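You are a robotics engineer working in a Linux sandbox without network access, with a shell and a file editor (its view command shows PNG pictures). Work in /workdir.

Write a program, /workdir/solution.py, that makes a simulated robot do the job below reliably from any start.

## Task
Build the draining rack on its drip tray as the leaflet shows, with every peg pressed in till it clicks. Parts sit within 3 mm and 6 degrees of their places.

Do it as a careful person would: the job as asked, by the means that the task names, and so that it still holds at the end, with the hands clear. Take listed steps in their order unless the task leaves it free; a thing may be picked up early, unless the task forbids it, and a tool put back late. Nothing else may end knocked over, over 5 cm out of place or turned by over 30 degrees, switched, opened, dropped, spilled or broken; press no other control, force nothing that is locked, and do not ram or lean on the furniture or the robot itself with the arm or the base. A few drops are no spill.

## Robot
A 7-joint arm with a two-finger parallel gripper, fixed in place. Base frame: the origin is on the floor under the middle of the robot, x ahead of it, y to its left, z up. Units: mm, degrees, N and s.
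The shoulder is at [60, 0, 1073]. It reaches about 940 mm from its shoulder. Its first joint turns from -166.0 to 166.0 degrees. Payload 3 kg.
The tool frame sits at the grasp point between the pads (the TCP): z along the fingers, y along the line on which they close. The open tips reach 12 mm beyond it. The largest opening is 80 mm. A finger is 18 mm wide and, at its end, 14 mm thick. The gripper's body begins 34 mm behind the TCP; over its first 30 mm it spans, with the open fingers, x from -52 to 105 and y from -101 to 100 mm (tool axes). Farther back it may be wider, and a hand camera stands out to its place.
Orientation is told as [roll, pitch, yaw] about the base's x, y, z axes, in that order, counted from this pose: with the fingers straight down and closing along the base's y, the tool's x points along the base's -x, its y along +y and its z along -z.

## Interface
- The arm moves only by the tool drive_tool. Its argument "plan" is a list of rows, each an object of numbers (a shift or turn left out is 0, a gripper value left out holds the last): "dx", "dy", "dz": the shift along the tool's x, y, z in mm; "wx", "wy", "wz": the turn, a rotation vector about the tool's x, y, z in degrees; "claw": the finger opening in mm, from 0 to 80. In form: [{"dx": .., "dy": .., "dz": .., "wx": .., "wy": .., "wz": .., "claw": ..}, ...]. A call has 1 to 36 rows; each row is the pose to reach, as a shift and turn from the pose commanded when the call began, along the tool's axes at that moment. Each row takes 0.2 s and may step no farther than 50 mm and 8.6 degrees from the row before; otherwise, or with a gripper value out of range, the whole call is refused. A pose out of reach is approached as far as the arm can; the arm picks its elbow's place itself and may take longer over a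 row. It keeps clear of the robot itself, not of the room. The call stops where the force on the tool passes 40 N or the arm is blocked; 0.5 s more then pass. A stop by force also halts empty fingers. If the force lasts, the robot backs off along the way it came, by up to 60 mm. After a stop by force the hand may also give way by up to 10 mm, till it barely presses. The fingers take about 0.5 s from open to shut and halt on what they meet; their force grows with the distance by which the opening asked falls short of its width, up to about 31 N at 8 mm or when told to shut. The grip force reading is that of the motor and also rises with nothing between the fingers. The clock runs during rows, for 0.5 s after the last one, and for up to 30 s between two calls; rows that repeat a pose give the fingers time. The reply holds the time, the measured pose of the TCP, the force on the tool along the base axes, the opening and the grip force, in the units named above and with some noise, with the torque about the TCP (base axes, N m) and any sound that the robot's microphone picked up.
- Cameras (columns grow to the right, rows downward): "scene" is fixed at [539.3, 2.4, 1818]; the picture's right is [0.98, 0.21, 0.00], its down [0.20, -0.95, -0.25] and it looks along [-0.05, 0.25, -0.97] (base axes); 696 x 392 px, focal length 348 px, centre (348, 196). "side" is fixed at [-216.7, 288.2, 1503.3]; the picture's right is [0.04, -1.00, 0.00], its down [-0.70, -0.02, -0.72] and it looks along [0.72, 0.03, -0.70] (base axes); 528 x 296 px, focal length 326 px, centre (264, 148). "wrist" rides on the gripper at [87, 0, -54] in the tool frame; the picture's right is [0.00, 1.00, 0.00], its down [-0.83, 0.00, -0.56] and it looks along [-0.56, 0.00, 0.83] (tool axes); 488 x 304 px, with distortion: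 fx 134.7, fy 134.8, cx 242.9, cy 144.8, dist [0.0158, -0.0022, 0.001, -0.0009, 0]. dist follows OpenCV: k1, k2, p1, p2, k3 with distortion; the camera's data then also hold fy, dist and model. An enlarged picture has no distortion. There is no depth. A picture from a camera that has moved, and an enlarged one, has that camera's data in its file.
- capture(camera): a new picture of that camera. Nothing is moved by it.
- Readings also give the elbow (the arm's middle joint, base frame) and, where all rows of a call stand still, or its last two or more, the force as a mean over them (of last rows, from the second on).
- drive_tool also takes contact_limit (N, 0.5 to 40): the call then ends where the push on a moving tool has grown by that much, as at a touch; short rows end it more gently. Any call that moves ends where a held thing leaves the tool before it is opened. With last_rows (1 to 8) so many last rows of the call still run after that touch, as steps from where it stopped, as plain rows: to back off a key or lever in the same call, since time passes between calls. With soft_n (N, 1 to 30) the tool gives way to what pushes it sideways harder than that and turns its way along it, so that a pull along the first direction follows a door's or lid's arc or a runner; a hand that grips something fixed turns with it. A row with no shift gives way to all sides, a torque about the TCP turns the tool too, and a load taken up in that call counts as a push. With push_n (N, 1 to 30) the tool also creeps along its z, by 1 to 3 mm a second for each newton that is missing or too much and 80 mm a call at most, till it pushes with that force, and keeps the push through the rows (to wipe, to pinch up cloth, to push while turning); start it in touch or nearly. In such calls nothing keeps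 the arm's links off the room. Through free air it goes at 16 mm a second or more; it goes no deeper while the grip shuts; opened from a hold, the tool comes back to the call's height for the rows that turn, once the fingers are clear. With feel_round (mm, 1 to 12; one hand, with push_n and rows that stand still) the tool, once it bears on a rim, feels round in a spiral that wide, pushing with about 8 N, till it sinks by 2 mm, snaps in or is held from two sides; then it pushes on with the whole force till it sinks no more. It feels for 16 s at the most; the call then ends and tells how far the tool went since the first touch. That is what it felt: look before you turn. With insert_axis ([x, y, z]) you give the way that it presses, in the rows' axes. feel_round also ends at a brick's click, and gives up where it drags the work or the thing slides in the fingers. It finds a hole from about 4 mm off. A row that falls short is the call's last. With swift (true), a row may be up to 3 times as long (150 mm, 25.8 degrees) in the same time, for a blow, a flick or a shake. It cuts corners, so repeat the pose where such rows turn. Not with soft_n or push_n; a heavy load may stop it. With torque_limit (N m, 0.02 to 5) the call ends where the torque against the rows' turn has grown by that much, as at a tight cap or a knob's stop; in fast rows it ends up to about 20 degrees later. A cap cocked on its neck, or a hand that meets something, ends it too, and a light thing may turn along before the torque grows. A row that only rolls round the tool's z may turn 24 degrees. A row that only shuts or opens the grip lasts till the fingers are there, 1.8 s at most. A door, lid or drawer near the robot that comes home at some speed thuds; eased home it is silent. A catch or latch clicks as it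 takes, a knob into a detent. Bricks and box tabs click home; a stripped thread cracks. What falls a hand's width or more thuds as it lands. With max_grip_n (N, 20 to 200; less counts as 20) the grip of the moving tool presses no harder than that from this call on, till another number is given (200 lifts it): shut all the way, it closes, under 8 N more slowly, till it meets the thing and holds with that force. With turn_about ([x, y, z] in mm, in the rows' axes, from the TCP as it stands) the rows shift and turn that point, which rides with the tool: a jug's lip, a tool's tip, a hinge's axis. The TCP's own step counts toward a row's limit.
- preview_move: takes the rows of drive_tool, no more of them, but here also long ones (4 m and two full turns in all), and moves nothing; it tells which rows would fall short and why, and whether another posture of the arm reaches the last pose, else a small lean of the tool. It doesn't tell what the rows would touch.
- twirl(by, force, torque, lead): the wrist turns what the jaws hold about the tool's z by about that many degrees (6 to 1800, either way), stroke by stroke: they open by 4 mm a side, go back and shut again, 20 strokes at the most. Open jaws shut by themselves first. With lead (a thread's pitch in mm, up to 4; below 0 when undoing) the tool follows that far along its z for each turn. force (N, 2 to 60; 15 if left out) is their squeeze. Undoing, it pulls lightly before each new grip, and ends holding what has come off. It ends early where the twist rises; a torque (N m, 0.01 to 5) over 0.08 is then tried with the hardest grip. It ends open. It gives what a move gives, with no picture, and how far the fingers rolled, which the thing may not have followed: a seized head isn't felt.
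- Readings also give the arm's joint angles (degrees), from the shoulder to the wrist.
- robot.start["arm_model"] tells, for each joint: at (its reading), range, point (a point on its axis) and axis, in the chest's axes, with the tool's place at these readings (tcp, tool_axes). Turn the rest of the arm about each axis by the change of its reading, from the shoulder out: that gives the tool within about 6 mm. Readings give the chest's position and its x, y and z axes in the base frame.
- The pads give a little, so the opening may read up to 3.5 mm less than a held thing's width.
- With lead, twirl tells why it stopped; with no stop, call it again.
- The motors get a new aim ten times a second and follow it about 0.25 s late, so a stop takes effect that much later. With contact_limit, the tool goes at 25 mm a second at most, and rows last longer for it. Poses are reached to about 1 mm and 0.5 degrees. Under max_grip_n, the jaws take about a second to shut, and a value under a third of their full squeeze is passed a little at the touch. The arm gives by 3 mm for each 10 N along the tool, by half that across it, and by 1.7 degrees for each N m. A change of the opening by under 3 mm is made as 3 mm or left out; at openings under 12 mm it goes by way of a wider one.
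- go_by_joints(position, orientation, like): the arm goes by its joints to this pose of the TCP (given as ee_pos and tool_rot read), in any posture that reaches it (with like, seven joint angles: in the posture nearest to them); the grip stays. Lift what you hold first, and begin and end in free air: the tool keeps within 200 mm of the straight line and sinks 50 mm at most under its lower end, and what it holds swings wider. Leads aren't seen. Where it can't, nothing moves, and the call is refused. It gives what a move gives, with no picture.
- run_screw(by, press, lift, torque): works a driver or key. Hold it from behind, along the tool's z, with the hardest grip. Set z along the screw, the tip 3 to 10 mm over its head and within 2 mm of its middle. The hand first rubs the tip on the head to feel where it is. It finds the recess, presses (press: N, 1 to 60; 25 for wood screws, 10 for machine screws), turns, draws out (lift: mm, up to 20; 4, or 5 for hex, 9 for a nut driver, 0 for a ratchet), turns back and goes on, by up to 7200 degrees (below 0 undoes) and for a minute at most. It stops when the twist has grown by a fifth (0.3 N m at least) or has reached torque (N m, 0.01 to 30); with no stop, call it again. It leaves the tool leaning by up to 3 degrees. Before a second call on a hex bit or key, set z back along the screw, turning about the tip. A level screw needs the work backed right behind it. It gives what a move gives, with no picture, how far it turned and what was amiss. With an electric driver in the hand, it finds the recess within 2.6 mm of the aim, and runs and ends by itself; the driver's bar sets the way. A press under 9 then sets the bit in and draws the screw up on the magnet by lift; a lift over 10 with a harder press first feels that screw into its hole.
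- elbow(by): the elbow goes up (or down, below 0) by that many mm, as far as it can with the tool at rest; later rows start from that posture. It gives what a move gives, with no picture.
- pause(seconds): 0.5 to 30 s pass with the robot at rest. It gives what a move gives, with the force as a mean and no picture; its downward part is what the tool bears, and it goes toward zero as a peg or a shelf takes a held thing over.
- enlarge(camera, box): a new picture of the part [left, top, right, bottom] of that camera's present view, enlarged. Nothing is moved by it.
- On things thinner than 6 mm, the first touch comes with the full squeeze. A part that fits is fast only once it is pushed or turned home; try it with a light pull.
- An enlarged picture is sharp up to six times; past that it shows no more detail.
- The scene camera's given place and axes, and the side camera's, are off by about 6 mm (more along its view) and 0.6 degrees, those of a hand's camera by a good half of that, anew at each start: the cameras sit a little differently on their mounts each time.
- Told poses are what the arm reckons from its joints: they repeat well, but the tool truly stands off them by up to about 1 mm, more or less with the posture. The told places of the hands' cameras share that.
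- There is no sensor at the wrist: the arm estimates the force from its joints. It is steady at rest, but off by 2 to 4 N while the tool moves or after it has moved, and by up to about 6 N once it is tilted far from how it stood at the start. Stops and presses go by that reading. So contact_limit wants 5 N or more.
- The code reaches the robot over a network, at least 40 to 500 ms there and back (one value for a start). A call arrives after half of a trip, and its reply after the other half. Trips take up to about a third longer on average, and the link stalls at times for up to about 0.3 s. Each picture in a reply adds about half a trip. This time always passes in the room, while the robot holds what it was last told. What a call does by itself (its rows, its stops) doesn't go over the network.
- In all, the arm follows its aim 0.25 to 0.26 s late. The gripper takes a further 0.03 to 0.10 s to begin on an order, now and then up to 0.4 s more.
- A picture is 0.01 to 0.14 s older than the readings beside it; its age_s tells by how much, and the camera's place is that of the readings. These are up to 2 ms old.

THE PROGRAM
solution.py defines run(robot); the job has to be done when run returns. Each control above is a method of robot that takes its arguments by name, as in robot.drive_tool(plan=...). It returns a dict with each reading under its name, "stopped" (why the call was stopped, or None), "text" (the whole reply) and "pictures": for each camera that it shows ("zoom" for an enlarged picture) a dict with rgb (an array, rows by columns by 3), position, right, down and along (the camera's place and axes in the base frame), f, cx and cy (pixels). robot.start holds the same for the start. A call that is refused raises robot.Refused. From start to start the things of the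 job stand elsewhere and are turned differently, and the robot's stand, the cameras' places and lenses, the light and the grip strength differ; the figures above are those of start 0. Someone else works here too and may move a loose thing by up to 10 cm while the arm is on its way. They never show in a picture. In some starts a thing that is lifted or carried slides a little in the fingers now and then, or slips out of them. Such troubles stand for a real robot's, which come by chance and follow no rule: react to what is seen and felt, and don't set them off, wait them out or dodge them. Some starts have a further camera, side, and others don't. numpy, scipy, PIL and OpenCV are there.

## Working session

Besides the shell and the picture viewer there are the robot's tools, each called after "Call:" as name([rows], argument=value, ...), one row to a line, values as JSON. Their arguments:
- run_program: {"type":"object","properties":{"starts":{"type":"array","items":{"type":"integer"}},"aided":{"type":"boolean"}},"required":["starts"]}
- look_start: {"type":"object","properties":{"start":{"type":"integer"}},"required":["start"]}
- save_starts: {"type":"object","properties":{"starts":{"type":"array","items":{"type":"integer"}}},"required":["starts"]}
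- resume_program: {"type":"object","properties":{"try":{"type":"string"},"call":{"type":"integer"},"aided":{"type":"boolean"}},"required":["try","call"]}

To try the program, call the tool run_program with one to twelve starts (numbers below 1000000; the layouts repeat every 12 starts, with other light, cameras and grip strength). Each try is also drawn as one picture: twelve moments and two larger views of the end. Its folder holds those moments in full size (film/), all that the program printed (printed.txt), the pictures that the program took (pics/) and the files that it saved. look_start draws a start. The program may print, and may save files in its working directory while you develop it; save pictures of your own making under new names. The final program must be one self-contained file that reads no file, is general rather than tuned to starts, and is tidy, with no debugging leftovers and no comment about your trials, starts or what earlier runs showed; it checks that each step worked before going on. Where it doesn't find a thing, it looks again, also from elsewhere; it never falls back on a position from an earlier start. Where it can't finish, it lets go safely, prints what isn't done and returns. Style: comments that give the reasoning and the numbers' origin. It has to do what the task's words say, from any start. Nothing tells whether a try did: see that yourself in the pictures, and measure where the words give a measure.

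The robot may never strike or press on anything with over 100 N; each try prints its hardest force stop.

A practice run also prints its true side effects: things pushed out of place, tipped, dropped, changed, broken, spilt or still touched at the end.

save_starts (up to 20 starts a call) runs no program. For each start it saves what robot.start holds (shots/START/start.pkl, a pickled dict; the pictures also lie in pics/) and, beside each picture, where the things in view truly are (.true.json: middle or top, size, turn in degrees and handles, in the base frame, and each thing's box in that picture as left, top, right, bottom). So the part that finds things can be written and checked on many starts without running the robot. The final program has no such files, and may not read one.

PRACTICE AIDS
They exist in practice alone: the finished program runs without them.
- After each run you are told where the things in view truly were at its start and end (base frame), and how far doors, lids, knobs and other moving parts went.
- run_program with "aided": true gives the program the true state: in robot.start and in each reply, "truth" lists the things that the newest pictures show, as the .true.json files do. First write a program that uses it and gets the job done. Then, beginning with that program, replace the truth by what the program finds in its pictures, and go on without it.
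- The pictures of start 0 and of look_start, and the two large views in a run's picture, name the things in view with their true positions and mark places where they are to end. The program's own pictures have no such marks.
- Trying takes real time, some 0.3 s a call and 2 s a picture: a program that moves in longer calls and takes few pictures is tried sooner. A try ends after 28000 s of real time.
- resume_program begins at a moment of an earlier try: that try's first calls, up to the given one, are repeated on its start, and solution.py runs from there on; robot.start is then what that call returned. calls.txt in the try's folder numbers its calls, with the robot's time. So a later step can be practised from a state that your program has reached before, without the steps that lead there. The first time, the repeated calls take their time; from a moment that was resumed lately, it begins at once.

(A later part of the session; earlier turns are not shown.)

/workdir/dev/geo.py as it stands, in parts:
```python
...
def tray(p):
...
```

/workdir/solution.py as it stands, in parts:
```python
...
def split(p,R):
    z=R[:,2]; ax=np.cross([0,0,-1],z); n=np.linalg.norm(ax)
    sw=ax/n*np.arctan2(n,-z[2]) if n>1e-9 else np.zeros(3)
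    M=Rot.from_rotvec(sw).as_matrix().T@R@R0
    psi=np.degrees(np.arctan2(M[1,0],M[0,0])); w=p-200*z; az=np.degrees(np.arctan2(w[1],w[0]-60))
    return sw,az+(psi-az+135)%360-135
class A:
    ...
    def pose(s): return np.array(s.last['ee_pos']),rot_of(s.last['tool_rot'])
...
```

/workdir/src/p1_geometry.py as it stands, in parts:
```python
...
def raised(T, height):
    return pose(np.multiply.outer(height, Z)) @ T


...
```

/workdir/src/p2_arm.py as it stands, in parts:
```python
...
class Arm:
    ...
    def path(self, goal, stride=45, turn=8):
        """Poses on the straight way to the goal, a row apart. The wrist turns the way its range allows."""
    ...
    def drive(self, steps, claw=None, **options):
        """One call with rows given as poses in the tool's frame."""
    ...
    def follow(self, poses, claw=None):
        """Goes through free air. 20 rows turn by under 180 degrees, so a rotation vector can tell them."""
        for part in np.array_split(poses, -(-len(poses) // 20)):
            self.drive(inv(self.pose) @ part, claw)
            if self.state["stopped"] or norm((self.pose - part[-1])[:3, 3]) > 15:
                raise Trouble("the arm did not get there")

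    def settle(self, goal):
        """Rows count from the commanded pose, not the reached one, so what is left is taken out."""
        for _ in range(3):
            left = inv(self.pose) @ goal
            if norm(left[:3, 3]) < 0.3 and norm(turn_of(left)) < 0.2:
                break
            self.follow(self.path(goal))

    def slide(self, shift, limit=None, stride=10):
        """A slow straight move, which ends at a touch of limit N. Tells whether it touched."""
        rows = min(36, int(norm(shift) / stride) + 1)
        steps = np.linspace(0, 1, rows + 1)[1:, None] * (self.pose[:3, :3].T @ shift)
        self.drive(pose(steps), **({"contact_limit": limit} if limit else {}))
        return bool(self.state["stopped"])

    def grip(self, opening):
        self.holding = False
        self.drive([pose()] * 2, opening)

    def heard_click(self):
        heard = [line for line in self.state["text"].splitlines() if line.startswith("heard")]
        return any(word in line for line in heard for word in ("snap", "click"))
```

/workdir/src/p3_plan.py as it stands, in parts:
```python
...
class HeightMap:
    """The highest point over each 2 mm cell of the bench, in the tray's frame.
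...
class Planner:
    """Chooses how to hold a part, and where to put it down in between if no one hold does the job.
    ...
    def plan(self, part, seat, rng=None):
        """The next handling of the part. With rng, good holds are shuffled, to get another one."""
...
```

```bash
cd /workdir && cat > dev/exp1.py <<'EOF'

import types
KIND={'short bearer':BEARER,'peg rail':RAIL,'plate peg':PEG,'tall glass peg':TALL_PEG,'cutlery pot':POT,'cutlery divider':DIVIDER}
def run(robot):
    np.set_printoptions(precision=1,suppress=True)
    arm=Arm(robot); tray=pose((499.7,301.1,752),-45*Z)
    def show(tag):
        l=arm.state
        extra=[x for x in l['text'].split('\n') if x.split(':')[0] not in ('clock','ee_pos','tool_rot','wrist_force','moment','width','grasp_force','joint angles','elbow','chest position','chest axes',"joints allow a turn about the tool's z of",'truth')]
        print(tag,l['clock'],(inv(tray)@arm.pose)[:3,3],'F',l['wrist_force'],'w',l['width'],[e[:230] for e in extra])
    def go(T,claw=None):
        h=960
        arm.follow(arm.path(raised(arm.pose,max(0,h-arm.pose[2,3]))))
        arm.follow(arm.path(raised(T,h-T[2,3])),claw); arm.follow(arm.path(T)); arm.settle(T)
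    tr=robot.capture(camera='scene')['truth']
    parts=[types.SimpleNamespace(kind=KIND[t['name']],pose=pose(t['centre'],t['yaw']*Z)) for t in {(t['name'],tuple(t['centre'])):t for t in tr+robot.start['truth']}.values() if t['name'] in KIND and 'plate' not in t['name'] and 'tall' not in t['name']]
    parts+=[types.SimpleNamespace(kind=PEG,pose=tray@pose((u,v,33))) for v in HOLDER_PLATE_V for u in HOLDER_U]
    parts+=[types.SimpleNamespace(kind=TALL_PEG,pose=tray@pose((u,95,58))) for u in HOLDER_U]
    for w in (44,):
        go(tray@pose((0,0,20),90*Z)@DOWN,w); arm.slide(-15*Z,6,1); show('tip'); arm.state=robot.pause(seconds=.5); show('rest')
        for k in range(3): arm.slide(.5*Z); show('up')
    seats=[(BEARER,pose((u,0,13),90*Z)) for u in (92,-92)]+[(RAIL,pose((0,v,25))) for v in (42.5,-42.5)]+[(PEG,pose((u,v,63))) for v in (42.5,-42.5) for u in HOLES]+[(POT,pose((*RING,45))),(DIVIDER,pose((*RING,56)))]+[(TALL_PEG,pose((*s,67))) for s in SOCKETS]
    done=[]
    modes={1:('feel',(3.5,0,0)),4:('push',(0,0,0)),5:('over',(0,0,0)),6:('feel',(3,0,0)),7:('feel',(0,-3.5,0)),8:('push',(1,0,0)),9:('over',(0,1,0)),10:('feel',(3,3,0)),11:('feel',(0,0,0)),12:('feel',(3,0,0)),13:('feel',(0,3,0)),14:('push',(0,0,0)),15:('feel',(3,0,0))}
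    for i,(kind,seat) in enumerate(seats):
        part=[p for p in parts if p.kind is kind and not any(p is d for d in done)][0]; done.append(part)
        pl=Planner(arm,HeightMap(tray,[p for p in parts if p is not part])).plan(part,tray@seat)
        go(raised(pl.pick,30),pl.opening); arm.slide(-30*Z,10); arm.grip(0); arm.holding=True
        mode,off=modes.get(i,('plain',(0,0,0))); print('--',i,kind.name,mode,off,'w',arm.width)
        put=pose(tray[:3,:3]@off)@pl.target@inv(pl.in_hand)
        go(raised(put,kind.entry+8)); arm.slide(-(kind.entry+11)*Z,8,5); 
        if mode!='plain': show('down hi=%.1f'%(arm.pose[2,3]-put[2,3]))
        axis=[float(a) for a in arm.pose[:3,:3].T@-Z]
        if mode=='push': arm.drive([pose()]*10,push_n=25,insert_axis=axis); show('push hi=%.1f'%(arm.pose[2,3]-put[2,3]))
        if mode=='over':
            for k in range(5):
                arm.slide(-3*Z); show('over hi=%.1f'%(arm.pose[2,3]-put[2,3]))
                if arm.heard_click(): break
        if mode=='feel':
            arm.drive([pose()]*5,push_n=25 if kind.clicks else 10,feel_round=6,insert_axis=axis); show('feel hi=%.1f'%(arm.pose[2,3]-put[2,3]))
            if arm.pose[2,3]-put[2,3]>4: arm.slide(-(arm.pose[2,3]-put[2,3]+3)*Z,10,5); show('on hi=%.1f'%(arm.pose[2,3]-put[2,3]))
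        arm.grip(pl.width+10); part.pose=pl.target
    arm.slide(60*Z)
EOF
cat src/p1* src/p2* src/p3* dev/exp1.py > solution.py
```

```text
(no output)
```

Call:
run_program(starts=[10], aided=true)

```text
start 10: the program ran to its end; ended at 451 s after 287 calls; force stops 0; side effects: none; picture: runs/009_start10/film.png
truly, at the start (base frame, mm): short bearer middle [361.0, 389.0, 758.0], turned 45.0 degrees; short bearer middle [322.0, 428.0, 758.0], turned 45.0 degrees; peg rail middle [297.0, 481.0, 758.0], turned 45.0 degrees; peg rail middle [258.0, 520.0, 758.0], turned 45.0 degrees; cutlery pot middle [817.0, -59.0, 790.0], turned 60.0 degrees; cutlery divider middle [665.0, -93.0, 799.0], turned -89.0 degrees; plate peg middle [608.0, 14.0, 785.0], turned -45.0 degrees; plate peg middle [647.0, 53.0, 785.0], turned -45.0 degrees; plate peg middle [686.0, 92.0, 785.0], turned -45.0 degrees; plate peg middle [725.0, 131.0, 785.0], turned -45.0 degrees; plate peg middle [643.0, -21.0, 785.0], turned -45.0 degrees; plate peg middle [682.0, 18.0, 785.0], turned -45.0 degrees; plate peg middle [721.0, 57.0, 785.0], turned -45.0 degrees; plate peg middle [760.0, 95.0, 785.0], turned -45.0 degrees; tall glass peg middle [764.0, 170.0, 810.0], turned -45.0 degrees; tall glass peg middle [799.0, 134.0, 810.0], turned -45.0 degrees
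truly, at the end (base frame, mm): short bearer middle [564.0, 236.0, 765.0], turned 45.0 degrees; short bearer middle [434.0, 366.0, 765.0], turned 45.0 degrees; peg rail middle [529.0, 330.0, 777.0], turned -45.0 degrees; peg rail middle [469.0, 271.0, 777.0], turned -45.0 degrees; cutlery pot middle [653.0, 211.0, 797.0], turned 74.0 degrees; cutlery divider middle [652.0, 212.0, 810.0], turned -45.0 degrees; plate peg middle [484.0, 374.0, 815.0], turned 0.0 degrees; plate peg middle [544.0, 315.0, 820.0], turned -15.0 degrees; plate peg middle [425.0, 316.0, 815.0], turned -16.0 degrees; plate peg middle [484.0, 256.0, 815.0], turned -15.0 degrees; plate peg middle [514.0, 345.0, 815.0], turned 15.0 degrees; plate peg middle [573.0, 285.0, 819.0], turned -12.0 degrees; plate peg middle [454.0, 286.0, 816.0], turned -15.0 degrees; plate peg middle [514.0, 226.0, 815.0], turned -105.0 degrees; tall glass peg middle [567.0, 156.0, 817.0], turned -45.0 degrees; tall glass peg middle [599.0, 123.0, 822.0], turned -30.0 degrees
 measured one']
-- 11 plate peg feel (0, 0, 0) w 11.0
down hi=13.5 322.2 [ 62.6 -42.6 106.5] F [-1.2, 0.5, 3.2] w 11.0 ["stopped in row 4: the force on the tool changed by as much as was asked; the commanded pose now lies on the row's line, as far along as the tool got"]
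feel hi=-0.2 325.8 [ 63.1 -40.8  92.8] F [-2.5, -1.2, 5.2] w 11.0 ['mean force: [-1.5, -0.03, 11.5]', 'the tool went since the first touch: [1.5, 0.7, -13.4]', 'heard: snap', 'stopped in row 5: it sank and bears again, or is held from two sides; the commanded pose is now the measured one']
-- 12 pot feel (3, 0, 0) w 54.7
down hi=9.0 348.2 [175.   45.3  82. ] F [-1.6, 0.9, 2.0] w 54.7 ["stopped in row 5: the force on the tool changed by as much as was asked; the commanded pose now lies on the row's line, as far along as the tool got"]
feel hi=0.4 352.2 [172.7  43.9  73.4] F [-0.9, 0.8, 1.0] w 54.7 ['mean force: [-2.42, 1.58, 7.15]', 'the tool went since the first touch: [-2.1, 0.6, -8.8]', 'stopped in row 5: it sank and bears again, or is held from two sides; the commanded pose is now the measured one']
-- 13 divider feel (0, 3, 0) w 13.1
down hi=88.3 371.7 [173.2  48.4 191.3] F [-0.3, -0.2, 2.4] w 13.1 ["stopped in row 4: the force on the tool changed by as much as was asked; the commanded pose now lies on the row's line, as far along as the tool got"]
feel hi=7.8 386.9 [173.6  46.2 110.8] F [0.1, 1.8, 1.0] w 13.1 ['mean force: [-0.49, 0.75, 5.13]', 'the tool went since the first touch: [-1.5, -1.9, -80.1]']
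on hi=2.9 388.4 [173.5  46.7 105.9] F [-0.2, 1.4, 2.4] w 13.1 ["stopped in row 3: the force on the tool changed by as much as was asked; the commanded pose now lies on the row's line, as far along as the tool got"]
-- 14 tall peg push (0, 0, 0) w 16.2
down hi=3.8 408.3 [150.  -54.9 122.8] F [-0.1, 1.7, 2.5] w 16.2 ["stopped in row 6: the force on the tool changed by as much as was asked; the commanded pose now lies on the row's line, as far along as the tool got"]
push hi=-2.5 410.9 [151.3 -52.5 116.5] F [-1.3, 0.6, 24.5] w 16.2 ['mean force: [-1.54, 0.48, 20.48]', 'heard: snap']
-- 15 tall peg feel (3, 0, 0) w 16.2
down hi=3.3 430.6 [200.5 -55.  122.3] F [-0.1, 0.7, 1.2] w 16.2 ["stopped in row 6: the force on the tool changed by as much as was asked; the commanded pose now lies on the row's line, as far along as the tool got"]
feel hi=-1.3 447.8 [193.9 -52.6 117.7] F [0.2, -2.5, 8.8] w 15.8 ['mean force: [-0.18, 0.77, 8.61]', 'the tool went since the first touch: [-3.2, 5.7, -3.9]']
```

```bash
cd /workdir && cut -c1-215 runs/009_start10/printed.txt | sed 's/stopped in row [0-9]*: the force on the tool changed.*/TOUCH/' | head -52
```

```text
tip 11.3 [-0.1  0.7 12.8] F [0.8, 1.2, 1.8] w 44.0 ["TOUCH
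rest 12.4 [-0.1  0.7 12.8] F [0.8, 1.1, 1.7] w 44.0 ['mean force: [0.7, 1.21, 1.78]']
up 13.2 [-0.1  0.7 12.8] F [0.7, 1.2, 1.8] w 44.0 []
up 13.9 [-0.4  0.8 13.8] F [0.7, 1.2, 1.3] w 44.0 []
up 14.7 [-0.4  0.8 13.7] F [0.6, 1.2, 1.3] w 44.0 []
-- 0 bearer plain (0, 0, 0) w 19.4
-- 1 bearer feel (3.5, 0, 0) w 19.4
down hi=10.2 55.6 [-88.7   0.1  31.2] F [0.8, 0.8, 1.3] w 19.4 ["TOUCH
feel hi=0.3 60.9 [-92.1  -2.   21.3] F [0.0, -0.8, 2.7] w 19.4 ['mean force: [0.3, -0.11, 7.73]', 'the tool went since the first touch: [-3.9, 0.6, -10.0]', 'stopped in row 5: it sank and bears again, or is held fro
-- 2 rail plain (0, 0, 0) w 19.7
-- 3 rail plain (0, 0, 0) w 19.6
-- 4 plate peg push (0, 0, 0) w 11.0
down hi=5.0 129.3 [-63.4  42.7  98. ] F [0.5, 1.0, 0.5] w 11.0 ["TOUCH
push hi=-1.3 131.9 [-63.1  46.   91.7] F [-0.6, 0.0, 24.9] w 11.0 ['mean force: [-0.89, -0.11, 19.66]', 'heard: snap']
-- 5 plate peg over (0, 0, 0) w 11.0
down hi=4.5 154.2 [-20.6  42.6  97.5] F [0.8, 0.6, 2.0] w 11.0 ["TOUCH
over hi=4.5 154.9 [-20.6  42.8  97.5] F [-0.5, -0.3, 7.2] w 11.0 []
over hi=3.6 155.7 [-20.8  43.1  96.6] F [-1.2, -0.8, 11.2] w 11.0 []
over hi=-0.5 156.5 [-20.7  43.1  92.5] F [0.4, 0.2, 10.2] w 11.0 ['heard: snap']
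-- 6 plate peg feel (3, 0, 0) w 11.0
down hi=14.6 177.2 [ 23.8  43.3 107.6] F [0.0, 0.0, 0.5] w 11.0 ["TOUCH
feel hi=3.4 185.5 [21.6 45.3 96.4] F [-0.4, 0.8, 3.5] w 11.0 ['mean force: [-0.37, -0.42, 10.4]', 'the tool went since the first touch: [-0.3, 2.8, -10.9]', 'stopped in row 5: it sank and bears again, or is held fro
-- 7 plate peg feel (0, -3.5, 0) w 11.3
down hi=5.1 206.2 [63.  40.7 98.1] F [1.1, 0.3, 0.6] w 11.3 ["TOUCH
feel hi=2.5 223.4 [63.7 36.3 95.5] F [3.2, 4.3, 7.9] w 11.0 ['mean force: [0.2, 0.63, 9.16]', 'the tool went since the first touch: [-2.4, -4.0, -2.5]']
-- 8 plate peg push (1, 0, 0) w 11.3
down hi=13.5 244.9 [-62.3 -42.4 106.5] F [-0.1, 1.7, 1.8] w 11.3 ["TOUCH
push hi=-1.0 247.5 [-61.9 -40.3  92. ] F [-2.3, -0.2, 24.1] w 11.3 ['mean force: [-2.18, -0.28, 16.7]', 'heard: snap']
-- 9 plate peg over (0, 1, 0) w 11.0
down hi=12.3 268.6 [-21.1 -42.1 105.3] F [-0.3, 0.0, 1.8] w 11.0 ["TOUCH
over hi=10.8 269.4 [-21.1 -42.  103.8] F [-0.4, 0.0, 4.2] w 11.0 []
over hi=7.3 270.2 [-21.  -41.9 100.3] F [-0.3, -0.3, 4.3] w 11.0 []
over hi=5.2 271.0 [-20.9 -41.9  98.2] F [-0.5, -0.3, 6.5] w 11.0 []
over hi=4.2 271.8 [-21.1 -41.4  97.2] F [-1.1, -1.5, 11.0] w 11.0 []
over hi=0.3 272.5 [-21.1 -41.3  93.3] F [0.3, -0.6, 9.0] w 11.0 ['heard: snap']
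-- 10 plate peg feel (3, 3, 0) w 11.0
down hi=14.2 292.2 [ 24.5 -38.4 107.2] F [0.1, 1.1, 0.9] w 11.0 ["TOUCH
feel hi=-2.0 301.5 [ 20.6 -41.1  91. ] F [-1.0, -0.4, 5.3] w 11.0 ['mean force: [0.09, 0.19, 9.6]', 'the tool went since the first touch: [-3.9, 1.1, -16.1]', 'heard: snap', 'stopped in row 5: it sank and bears agai
-- 11 plate peg feel (0, 0, 0) w 11.0
down hi=13.5 322.2 [ 62.6 -42.6 106.5] F [-1.2, 0.5, 3.2] w 11.0 ["TOUCH
feel hi=-0.2 325.8 [ 63.1 -40.8  92.8] F [-2.5, -1.2, 5.2] w 11.0 ['mean force: [-1.5, -0.03, 11.5]', 'the tool went since the first touch: [1.5, 0.7, -13.4]', 'heard: snap', 'stopped in row 5: it sank and bears aga
-- 12 pot feel (3, 0, 0) w 54.7
down hi=9.0 348.2 [175.   45.3  82. ] F [-1.6, 0.9, 2.0] w 54.7 ["TOUCH
feel hi=0.4 352.2 [172.7  43.9  73.4] F [-0.9, 0.8, 1.0] w 54.7 ['mean force: [-2.42, 1.58, 7.15]', 'the tool went since the first touch: [-2.1, 0.6, -8.8]', 'stopped in row 5: it sank and bears again, or is held fr
-- 13 divider feel (0, 3, 0) w 13.1
down hi=88.3 371.7 [173.2  48.4 191.3] F [-0.3, -0.2, 2.4] w 13.1 ["TOUCH
feel hi=7.8 386.9 [173.6  46.2 110.8] F [0.1, 1.8, 1.0] w 13.1 ['mean force: [-0.49, 0.75, 5.13]', 'the tool went since the first touch: [-1.5, -1.9, -80.1]']
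on hi=2.9 388.4 [173.5  46.7 105.9] F [-0.2, 1.4, 2.4] w 13.1 ["TOUCH
-- 14 tall peg push (0, 0, 0) w 16.2
down hi=3.8 408.3 [150.  -54.9 122.8] F [-0.1, 1.7, 2.5] w 16.2 ["TOUCH
push hi=-2.5 410.9 [151.3 -52.5 116.5] F [-1.3, 0.6, 24.5] w 16.2 ['mean force: [-1.54, 0.48, 20.48]', 'heard: snap']
-- 15 tall peg feel (3, 0, 0) w 16.2
```

View /workdir/runs/009_start10/film.png

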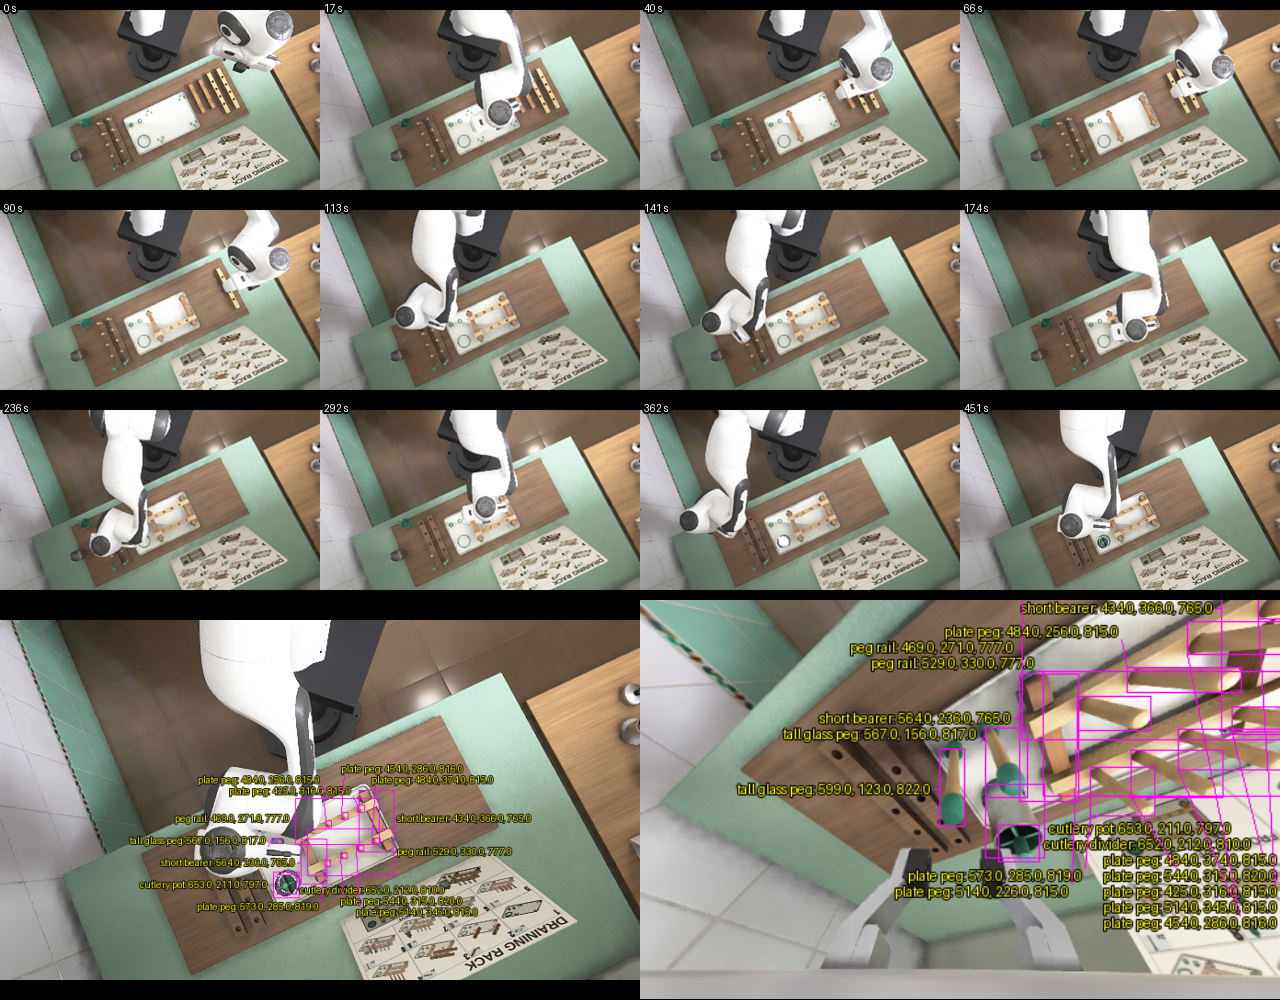

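```bash
cd /workdir
cat dev/col.py | head -60; python3 -c "
import pickle,numpy as np
S=pickle.load(open('runs/008_start3/shots.pkl','rb'))[0]
for i in (0,2,3,10,15,19,31,35): s=S[i]; print(i,s['tag'],s['rgb'].shape,round(s['f']),s['cx'],s['cy'],[k for k in s if k not in ('rgb','f','cx','cy')] if i in (0,3) else '')
L=np.vstack([[l[0] for l in pickle.load(open(f'runs/008_start{n}/shots.pkl','rb'))[1]] for n in range(12)]); print(L.min(0),L.max(0))
print(pickle.load(open('dev/cal12.pkl','rb'))[3])
"
```

```text
from geo import *
cal=pickle.load(open('cal12.pkl','rb')); D={}
def fill(s,C,V):
    uv,d=proj(s,C,V); m=np.zeros(s['rgb'].shape[:2],np.uint8)
    if d.min()>15: cv2.fillConvexPoly(m,cv2.convexHull(np.round(uv).astype(np.int32)),1)
    return m
rng=np.random.default_rng(0)
for n in range(12):
    S,log,O,tr=pickle.load(open(f'../runs/008_start{n}/shots.pkl','rb')); c=cal[n]; C={k:c[k] for k in CAM}
    W=lambda V: put(V,c['x'],c['y'],c['z'],c['yaw'])
    wb=np.median(np.vstack([s['rgb'][fill(s,C,W(block(-60,60,-50,50,0,0)))>0] for s in S if s['tag']=='cal']),0); wb=wb/wb[1]
    for s in S:
        if s['cam']!='wrist' or s['tag'] in('finger','wide'): continue
        im=cv2.GaussianBlur(s['rgb'].astype(np.float32),(0,0),.8)/wb; allm=fill(s,C,W(block(-125,350,-150,120,-7,10)))
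        allm[250:]=1
        def add(k,m):
            px=im[cv2.erode(m,np.ones((7,7),np.uint8))>0]
            if len(px)>50: D.setdefault(k,[]).append(px[rng.choice(len(px),60)])
        for t in tr:
            L,w,h=np.array(t['size'])/2; x,y,z=t['centre']
            allm|=fill(s,C,put(block(-L-4,L+4,-w-8,w+8,-h,h+3),x,y,z,t['yaw'])) if t['tilt']<45 or 'rail' in t['name'] else fill(s,C,put(block(-70,70,-70,70,-20,30),x,y,z,0))
            if t['tilt']: continue
            if 'bearer' in t['name']: add('bearer',fill(s,C,put(block(-30,30,-w,w,-h,h),x,y,z,t['yaw'])))
            if 'rail' in t['name']: add('rail',fill(s,C,put(block(-12,12,-w,w,-h,h),x,y,z,t['yaw']))|fill(s,C,put(block(72,110,-w,w,-3,h),x,y,z,t['yaw'])))
            if 'plate' in t['name'] and s['tag']=='peg': add('peg',fill(s,C,put(lathe([(6,-15),(6,40)]),x,y,z,0)))
            if 'divider' in t['name']: add('green',fill(s,C,put(lathe([(14,-54),(14,25)]),x,y,z,0)))
        add('board',fill(s,C,W(block(-370,480,-180,145,-7,-7)))&(1-allm))
        add('table',(fill(s,C,W(block(-480,-385,-180,145,-22,-22)))|fill(s,C,W(block(500,620,-180,145,-22,-22))))&(1-allm))
        if s['tag']=='cal': add('tray',fill(s,C,W(block(-60,60,-80,80,0,0))))
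    print(wb.round(2),end='')
pickle.dump(D,open('colours.pkl','wb'))
cols=dict(board=(90,60,40),table=(120,220,160),tray=(150,150,150),green=(0,100,0),rail=(220,200,0),peg=(255,0,255),bearer=(255,80,0))
im=np.full((600,1400,3),255,np.uint8)
for k,col in cols.items():
    px=np.vstack(D[k]); l=np.log(px+4); a,b,y=l[:,0]-l[:,1],l[:,1]-l[:,2],l[:,1]
    print('\n',k,np.percentile(a,[2,20,50,80,98]).round(2),np.percentile(b,[2,20,50,80,98]).round(2),np.percentile(px[:,1],[2,50,98]).round(),end='')
    for i in rng.choice(len(a),3000):
        cv2.circle(im,(int(400+a[i]*400),int(550-b[i]*500)),0,col,1); cv2.circle(im,(int(750+px[i,1]*2.5),int(550-b[i]*500)),0,col,1)
for g in np.arange(-1,1.01,.2): cv2.line(im,(int(400+g*400),590),(int(400+g*400),600),0); cv2.line(im,(0,int(550-g*500)),(20,int(550-g*500)),0)
cv2.imwrite('a.png',im[...,::-1])
0 s0 (392, 696, 3) 410 348.0 196.0 ['position', 'right', 'down', 'along', 'age_s', 'ee', 'cam', 'tag', 'width', 'truth']
2 wide (308, 488, 3) 138 241.5 147.4 
3 survey (308, 488, 3) 197 241.6 209.7 ['position', 'right', 'down', 'along', 'age_s', 'ee', 'cam', 'tag', 'width', 'truth']
10 cal (308, 488, 3) 266 245.0 257.1 
15 finger (308, 488, 3) 331 240.8 38.3 
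19 short bearer (308, 488, 3) 383 163.6 260.7 
31 peg (308, 488, 3) 455 244.9 237.6 
35 smid (392, 696, 3) 616 384.8 180.2 
[ -38.7  -47.7  -27.9   22.3  -32.7    5.  -105.6] [ 71.7  70.5  50.8 159.4  40.7 110.7  86.4]
{'c0': np.float64(-1.918522458145049), 'c1': np.float64(0.5389941322142348), 'c2': np.float64(5.699642720177045), 'c3': np.float64(0.008857312735978234), 'c4': np.float64(-0.4314705529939606), 'c5': np.float64(-0.12433661078160385), 'x': np.float64(534.5260896095498), 'y': np.float64(476.8426984223067), 'z': np.float64(751.3511822707095), 'yaw': np.float64(-45.23186450457516), 'span': 184, 'th': 5, 'h': 10, 'ch': 2, 'chz': 3, 'gap': 10.65, 'len': 14, 'sv': 68, 'egap': 80.7, 'elen': 14, 'rr': 32, 'rh': 11.7, 'ru': 173, 'rv': 45, 'sr': 11, 'sh': 19, 'sua': 150, 'sub': 198, 'sva': -55, 'svb': -55}
```

Call:
save_starts(starts=[100,213,1001,5003,77777,424242])

```text
shots/100: start.pkl, pics/000_scene.true.json, pics/000_wrist.true.json, pics/000_side.true.json
shots/213: start.pkl, pics/000_scene.true.json, pics/000_wrist.true.json, pics/000_side.true.json
shots/1001: start.pkl, pics/000_scene.true.json, pics/000_wrist.true.json, pics/000_side.true.json
shots/5003: start.pkl, pics/000_scene.true.json, pics/000_wrist.true.json, pics/000_side.true.json
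shots/77777: start.pkl, pics/000_scene.true.json, pics/000_wrist.true.json, pics/000_side.true.json
shots/424242: start.pkl, pics/000_scene.true.json, pics/000_wrist.true.json, pics/000_side.true.json
```

```bash
cd /workdir && python3 -c "
import cv2,numpy as np,pickle
ims=[cv2.resize(pickle.load(open(f'shots/{n}/start.pkl','rb'))['pictures']['scene']['rgb'][...,::-1],(464,261),interpolation=cv2.INTER_AREA) for n in (100,213,1001,5003,77777,424242)]
cv2.imwrite('dev/a.png',np.vstack([np.hstack(ims[:3]),np.hstack(ims[3:])]))
import json,glob
for n in (100,213,1001,5003,77777,424242):
    s=pickle.load(open(f'shots/{n}/start.pkl','rb')); print(n,n%12,s['ee_pos'],s['chest position'],s['pictures']['wrist']['rgb'].shape,round(s['pictures']['wrist']['f']),[(t['name'][-4:],t['centre']) for t in json.load(open(f'shots/{n}/pics/000_scene.true.json'))['things'] if 'pot' in t['name']])
import numpy as np
for n in (3,):
    print(np.array([l[0] for l in pickle.load(open(f'runs/008_start{n}/shots.pkl','rb'))[1]]).round())
"; cd dev; python3 col.py | tail -7; cp a.png b.png; cd ..; python3 -c "
import cv2,numpy as np,pickle
ims=[cv2.resize(pickle.load(open(f'shots/{n}/start.pkl','rb'))['pictures']['scene']['rgb'][...,::-1],(466,261),interpolation=cv2.INTER_AREA) for n in (100,213,1001,5003,77777,424242)]
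cv2.imwrite('dev/a.png',np.vstack([np.hstack(ims[:3]),np.hstack(ims[3:]),cv2.imread('dev/b.png')[:,:1398]]))"
```

```text
100 4 [469.6, -97.6, 1072.7] [0.1, -0.0, 1073.0] (304, 488, 3) 135 [(' pot', [947.0, 103.0, 790.0])]
213 9 [182.9, 413.2, 1026.0] [-0.1, -0.2, 1073.1] (304, 488, 3) 135 [(' pot', [932.0, 62.0, 790.0])]
1001 5 [374.3, 247.9, 1087.1] [-0.1, -0.1, 1073.0] (304, 488, 3) 135 [(' pot', [827.0, 90.0, 790.0])]
5003 11 [404.9, 266.8, 1028.2] [-0.0, -0.2, 1072.9] (304, 488, 3) 135 [(' pot', [702.0, -122.0, 790.0])]
77777 5 [339.4, 346.7, 1089.6] [-0.2, 0.1, 1073.0] (304, 488, 3) 135 [(' pot', [827.0, 90.0, 790.0])]
424242 6 [500.9, 225.6, 1024.1] [0.0, -0.0, 1072.9] (304, 488, 3) 135 [(' pot', [921.0, 120.0, 790.0])]
[[ 57.  43.  23.  61. -16.  79.  32.]
 [ 32.  28.  20.  84. -10.  70.   8.]
 [ 16.  39.  13.  65.  -8.  77. -17.]
 [  4.  42.  10.  60.  -7.  79. -32.]
 [ 28.  35.  16.  87. -11.  59.   2.]
 [ 20.  13.  19. 132.  -7.  11.  -1.]
 [ 37.  65.  14.  31. -13. 103.  -1.]
 [ 14.  33.  33.  96. -20.  58. -81.]
 [ 36.  29.   2.  95.  -1.  56.  84.]
 [ 32.  43.  18.  84. -12.  75.   7.]
 [ 32.  43.  18.  84. -12.  75.   7.]
 [ 28.  28.  20.  96. -11.  58.   6.]
 [ 35.  32.  23.  98. -15.  54.   5.]
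 [ 42.  32.  24.  98. -16.  54.  14.]
 [ 40.  35.  24.  93. -16.  55.   6.]
 [ 46.  36.  27.  93. -19.  56.  15.]
 [ 48.  48.  26.  71. -21.  65.   5.]
 [ 56.  48.  26.  71. -21.  65.  14.]
 [ 26.  13.  26. 126.  -8.  42.   1.]
 [ 33.  13.  29. 126. -10.  43.  12.]
 [  8.  13.   9. 124.  -3.  43.  -3.]
 [ 15.  14.  13. 124.  -4.  43.   8.]
 [  6.  45.   5.  72.  -4.  63.  -2.]
 [ 13.  46.   6.  71.  -5.  64.   6.]
 [  6.  21.  13. 113.  -6.  46. -23.]
 [ 10.  43.  11.  77.  -9.  61. -22.]
 [ 17.  46.  12.  72. -10.  64. -15.]
 [-16. -44.  -9. 146.  -6.  78.  -1.]]
 board [0.1  0.18 0.21 0.23 0.25] [0.01 0.11 0.16 0.19 0.22] [ 43. 103. 161.]
 table [-0.18 -0.16 -0.14 -0.1  -0.02] [-0.03  0.01  0.04  0.09  0.12] [ 92. 205. 255.]
 tray [-0.02 -0.01 -0.    0.    0.01] [-0.03 -0.01 -0.    0.01  0.02] [158. 214. 254.]
 green [-0.82 -0.71 -0.65 -0.56 -0.36] [0.11 0.14 0.16 0.19 0.23] [ 32.  84. 160.]
 rail [-0.07  0.03  0.08  0.19  0.35] [0.02 0.13 0.2  0.29 0.48] [ 40. 218. 255.]
 peg [0.06 0.18 0.2  0.22 0.25] [0.16 0.26 0.29 0.32 0.36] [ 83. 135. 232.]
 bearer [0.18 0.27 0.31 0.37 0.47] [0.14 0.28 0.34 0.4  0.53] [ 33. 142. 206.]
```

View /workdir/dev/a.png

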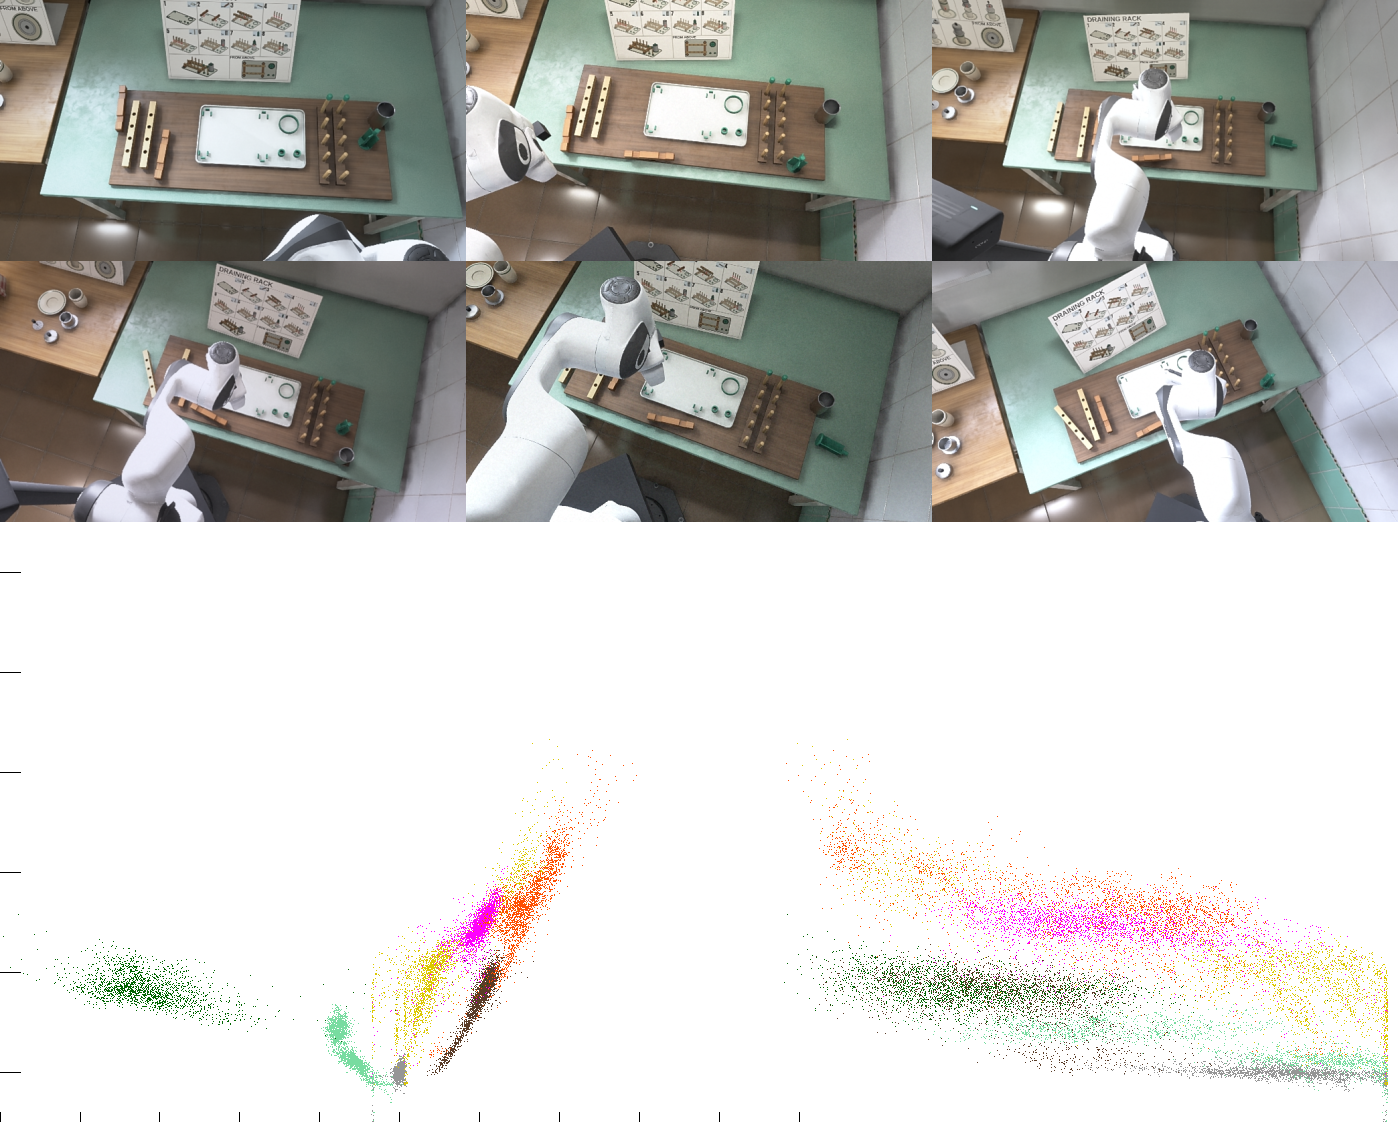

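```bash
cd /workdir && python3 - <<'EOF'
import cv2,numpy as np,pickle
def get(n,tag,k=0): return [s for s in pickle.load(open(f'runs/008_start{n}/shots.pkl','rb'))[0] if s['tag']==tag][k]['rgb'][...,::-1]
ims=[get(3,'finger'),get(3,'finger',1),get(7,'finger',1),get(2,'cutlery pot'),get(11,'cutlery pot',1),get(5,'cutlery divider'),get(7,'peg rail',2),get(7,'peg',1),get(9,'short bearer',0)]
ims=[cv2.resize(i,(480,300)) for i in ims]
cv2.imwrite('dev/a.png',np.vstack([np.hstack(ims[i:i+3]) for i in (0,3,6)]))
EOF
cat dev/g5.py | head -30
```

```text
from geo import *
import io,contextlib
cal=pickle.load(open('cal12.pkl','rb'))
def quiet(f,*a,**k):
    with contextlib.redirect_stdout(io.StringIO()): return f(*a,**k)
rows=[]
for n in range(12):
    S,log,O,tr=pickle.load(open(f'../runs/008_start{n}/shots.pkl','rb')); c=cal[n]; C={k:c[k] for k in CAM}
    W=lambda V: put(V,c['x'],c['y'],c['z'],c['yaw'])
    V=[s for s in S if s['tag'] in('survey','cal')]
    DIR[0]=[-1,1,0]
    b=quiet(fit,V,lambda p:[(W(block(p['u0'],p['u1'],p['v0'],p['v1'],-22,-7)),0)],dict(C,u0=-350,u1=495,v0=-185,v1=125),['u0','u1','v0','v1'],(15,10,6,4,3),sig=50)
    DIR[0]=[-1,-1,-1]
    t=quiet(fit,V,lambda p:[(W(block(p['u0'],p['u1'],p['v0'],p['v1'],p['h']-2,p['h'])),0)],dict(C,u0=-118,u1=235,v0=-97,v1=97,h=4),['u0','u1','v0','v1','h'],(8,6,4,3),sig=50)
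    DIR[0]=[1,-1,0]
    g=quiet(fit,[s for s in S if s['tag'] in('survey','cal','peg')],lambda p:[(W(lathe([(6,97.5),(8.5,102),(8.5,116),(5.8,123)],p['u']+k*50,p['v'])),0) for k in(0,1)],dict(C,u=279.6,v=94.2),['u','v'],(8,6,4,3))
    print(n,'board',[round(b[k]) for k in('u0','u1','v0','v1')],'tray',[round(t[k],1) for k in('u0','u1','v0','v1','h')],'tall',round(g['u'],1),round(g['v'],1),end=' ')
    DIR[0]=[1,1,1]; o=[]
    for s in S:
        if s['tag']=='finger':
            P,R=s['ee']; w=s['width']/2
            for sg in(-1,1):
                pts=np.array([[9,sg*(w+y),12] for y in (3,4,5,6)]+[[9,sg*(w+8),z] for z in(2,4,6,8)])
                uv,d=proj(s,C,P+pts@R.T); out=np.array([[0,0,1]]*4+[[0,sg,0]]*4); uv2,_=proj(s,C,P+(pts+.1*out)@R.T)
                tg,_=proj(s,C,P+(pts+.1*np.array([[0,1,0]]*4+[[0,0,1]]*4))@R.T); tg-=uv; tg/=np.linalg.norm(tg,axis=1)[:,None]; nn=np.c_[tg[:,1],-tg[:,0]]; k=((uv2-uv)*nn).sum(1)*10; nn*=np.sign(k)[:,None]
                dd,ok=measure(s,np.c_[np.zeros((8,3)),uv,nn],14); dd=dd/abs(k); o+=[np.median(dd[:4]),np.median(dd[4:])]
    print('tipz',np.round(np.array(o[::2])+12,1),'thick',np.round(np.array(o[1::2])+8,1)); rows.append(o)
print(np.mean(rows,0).round(2))
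```

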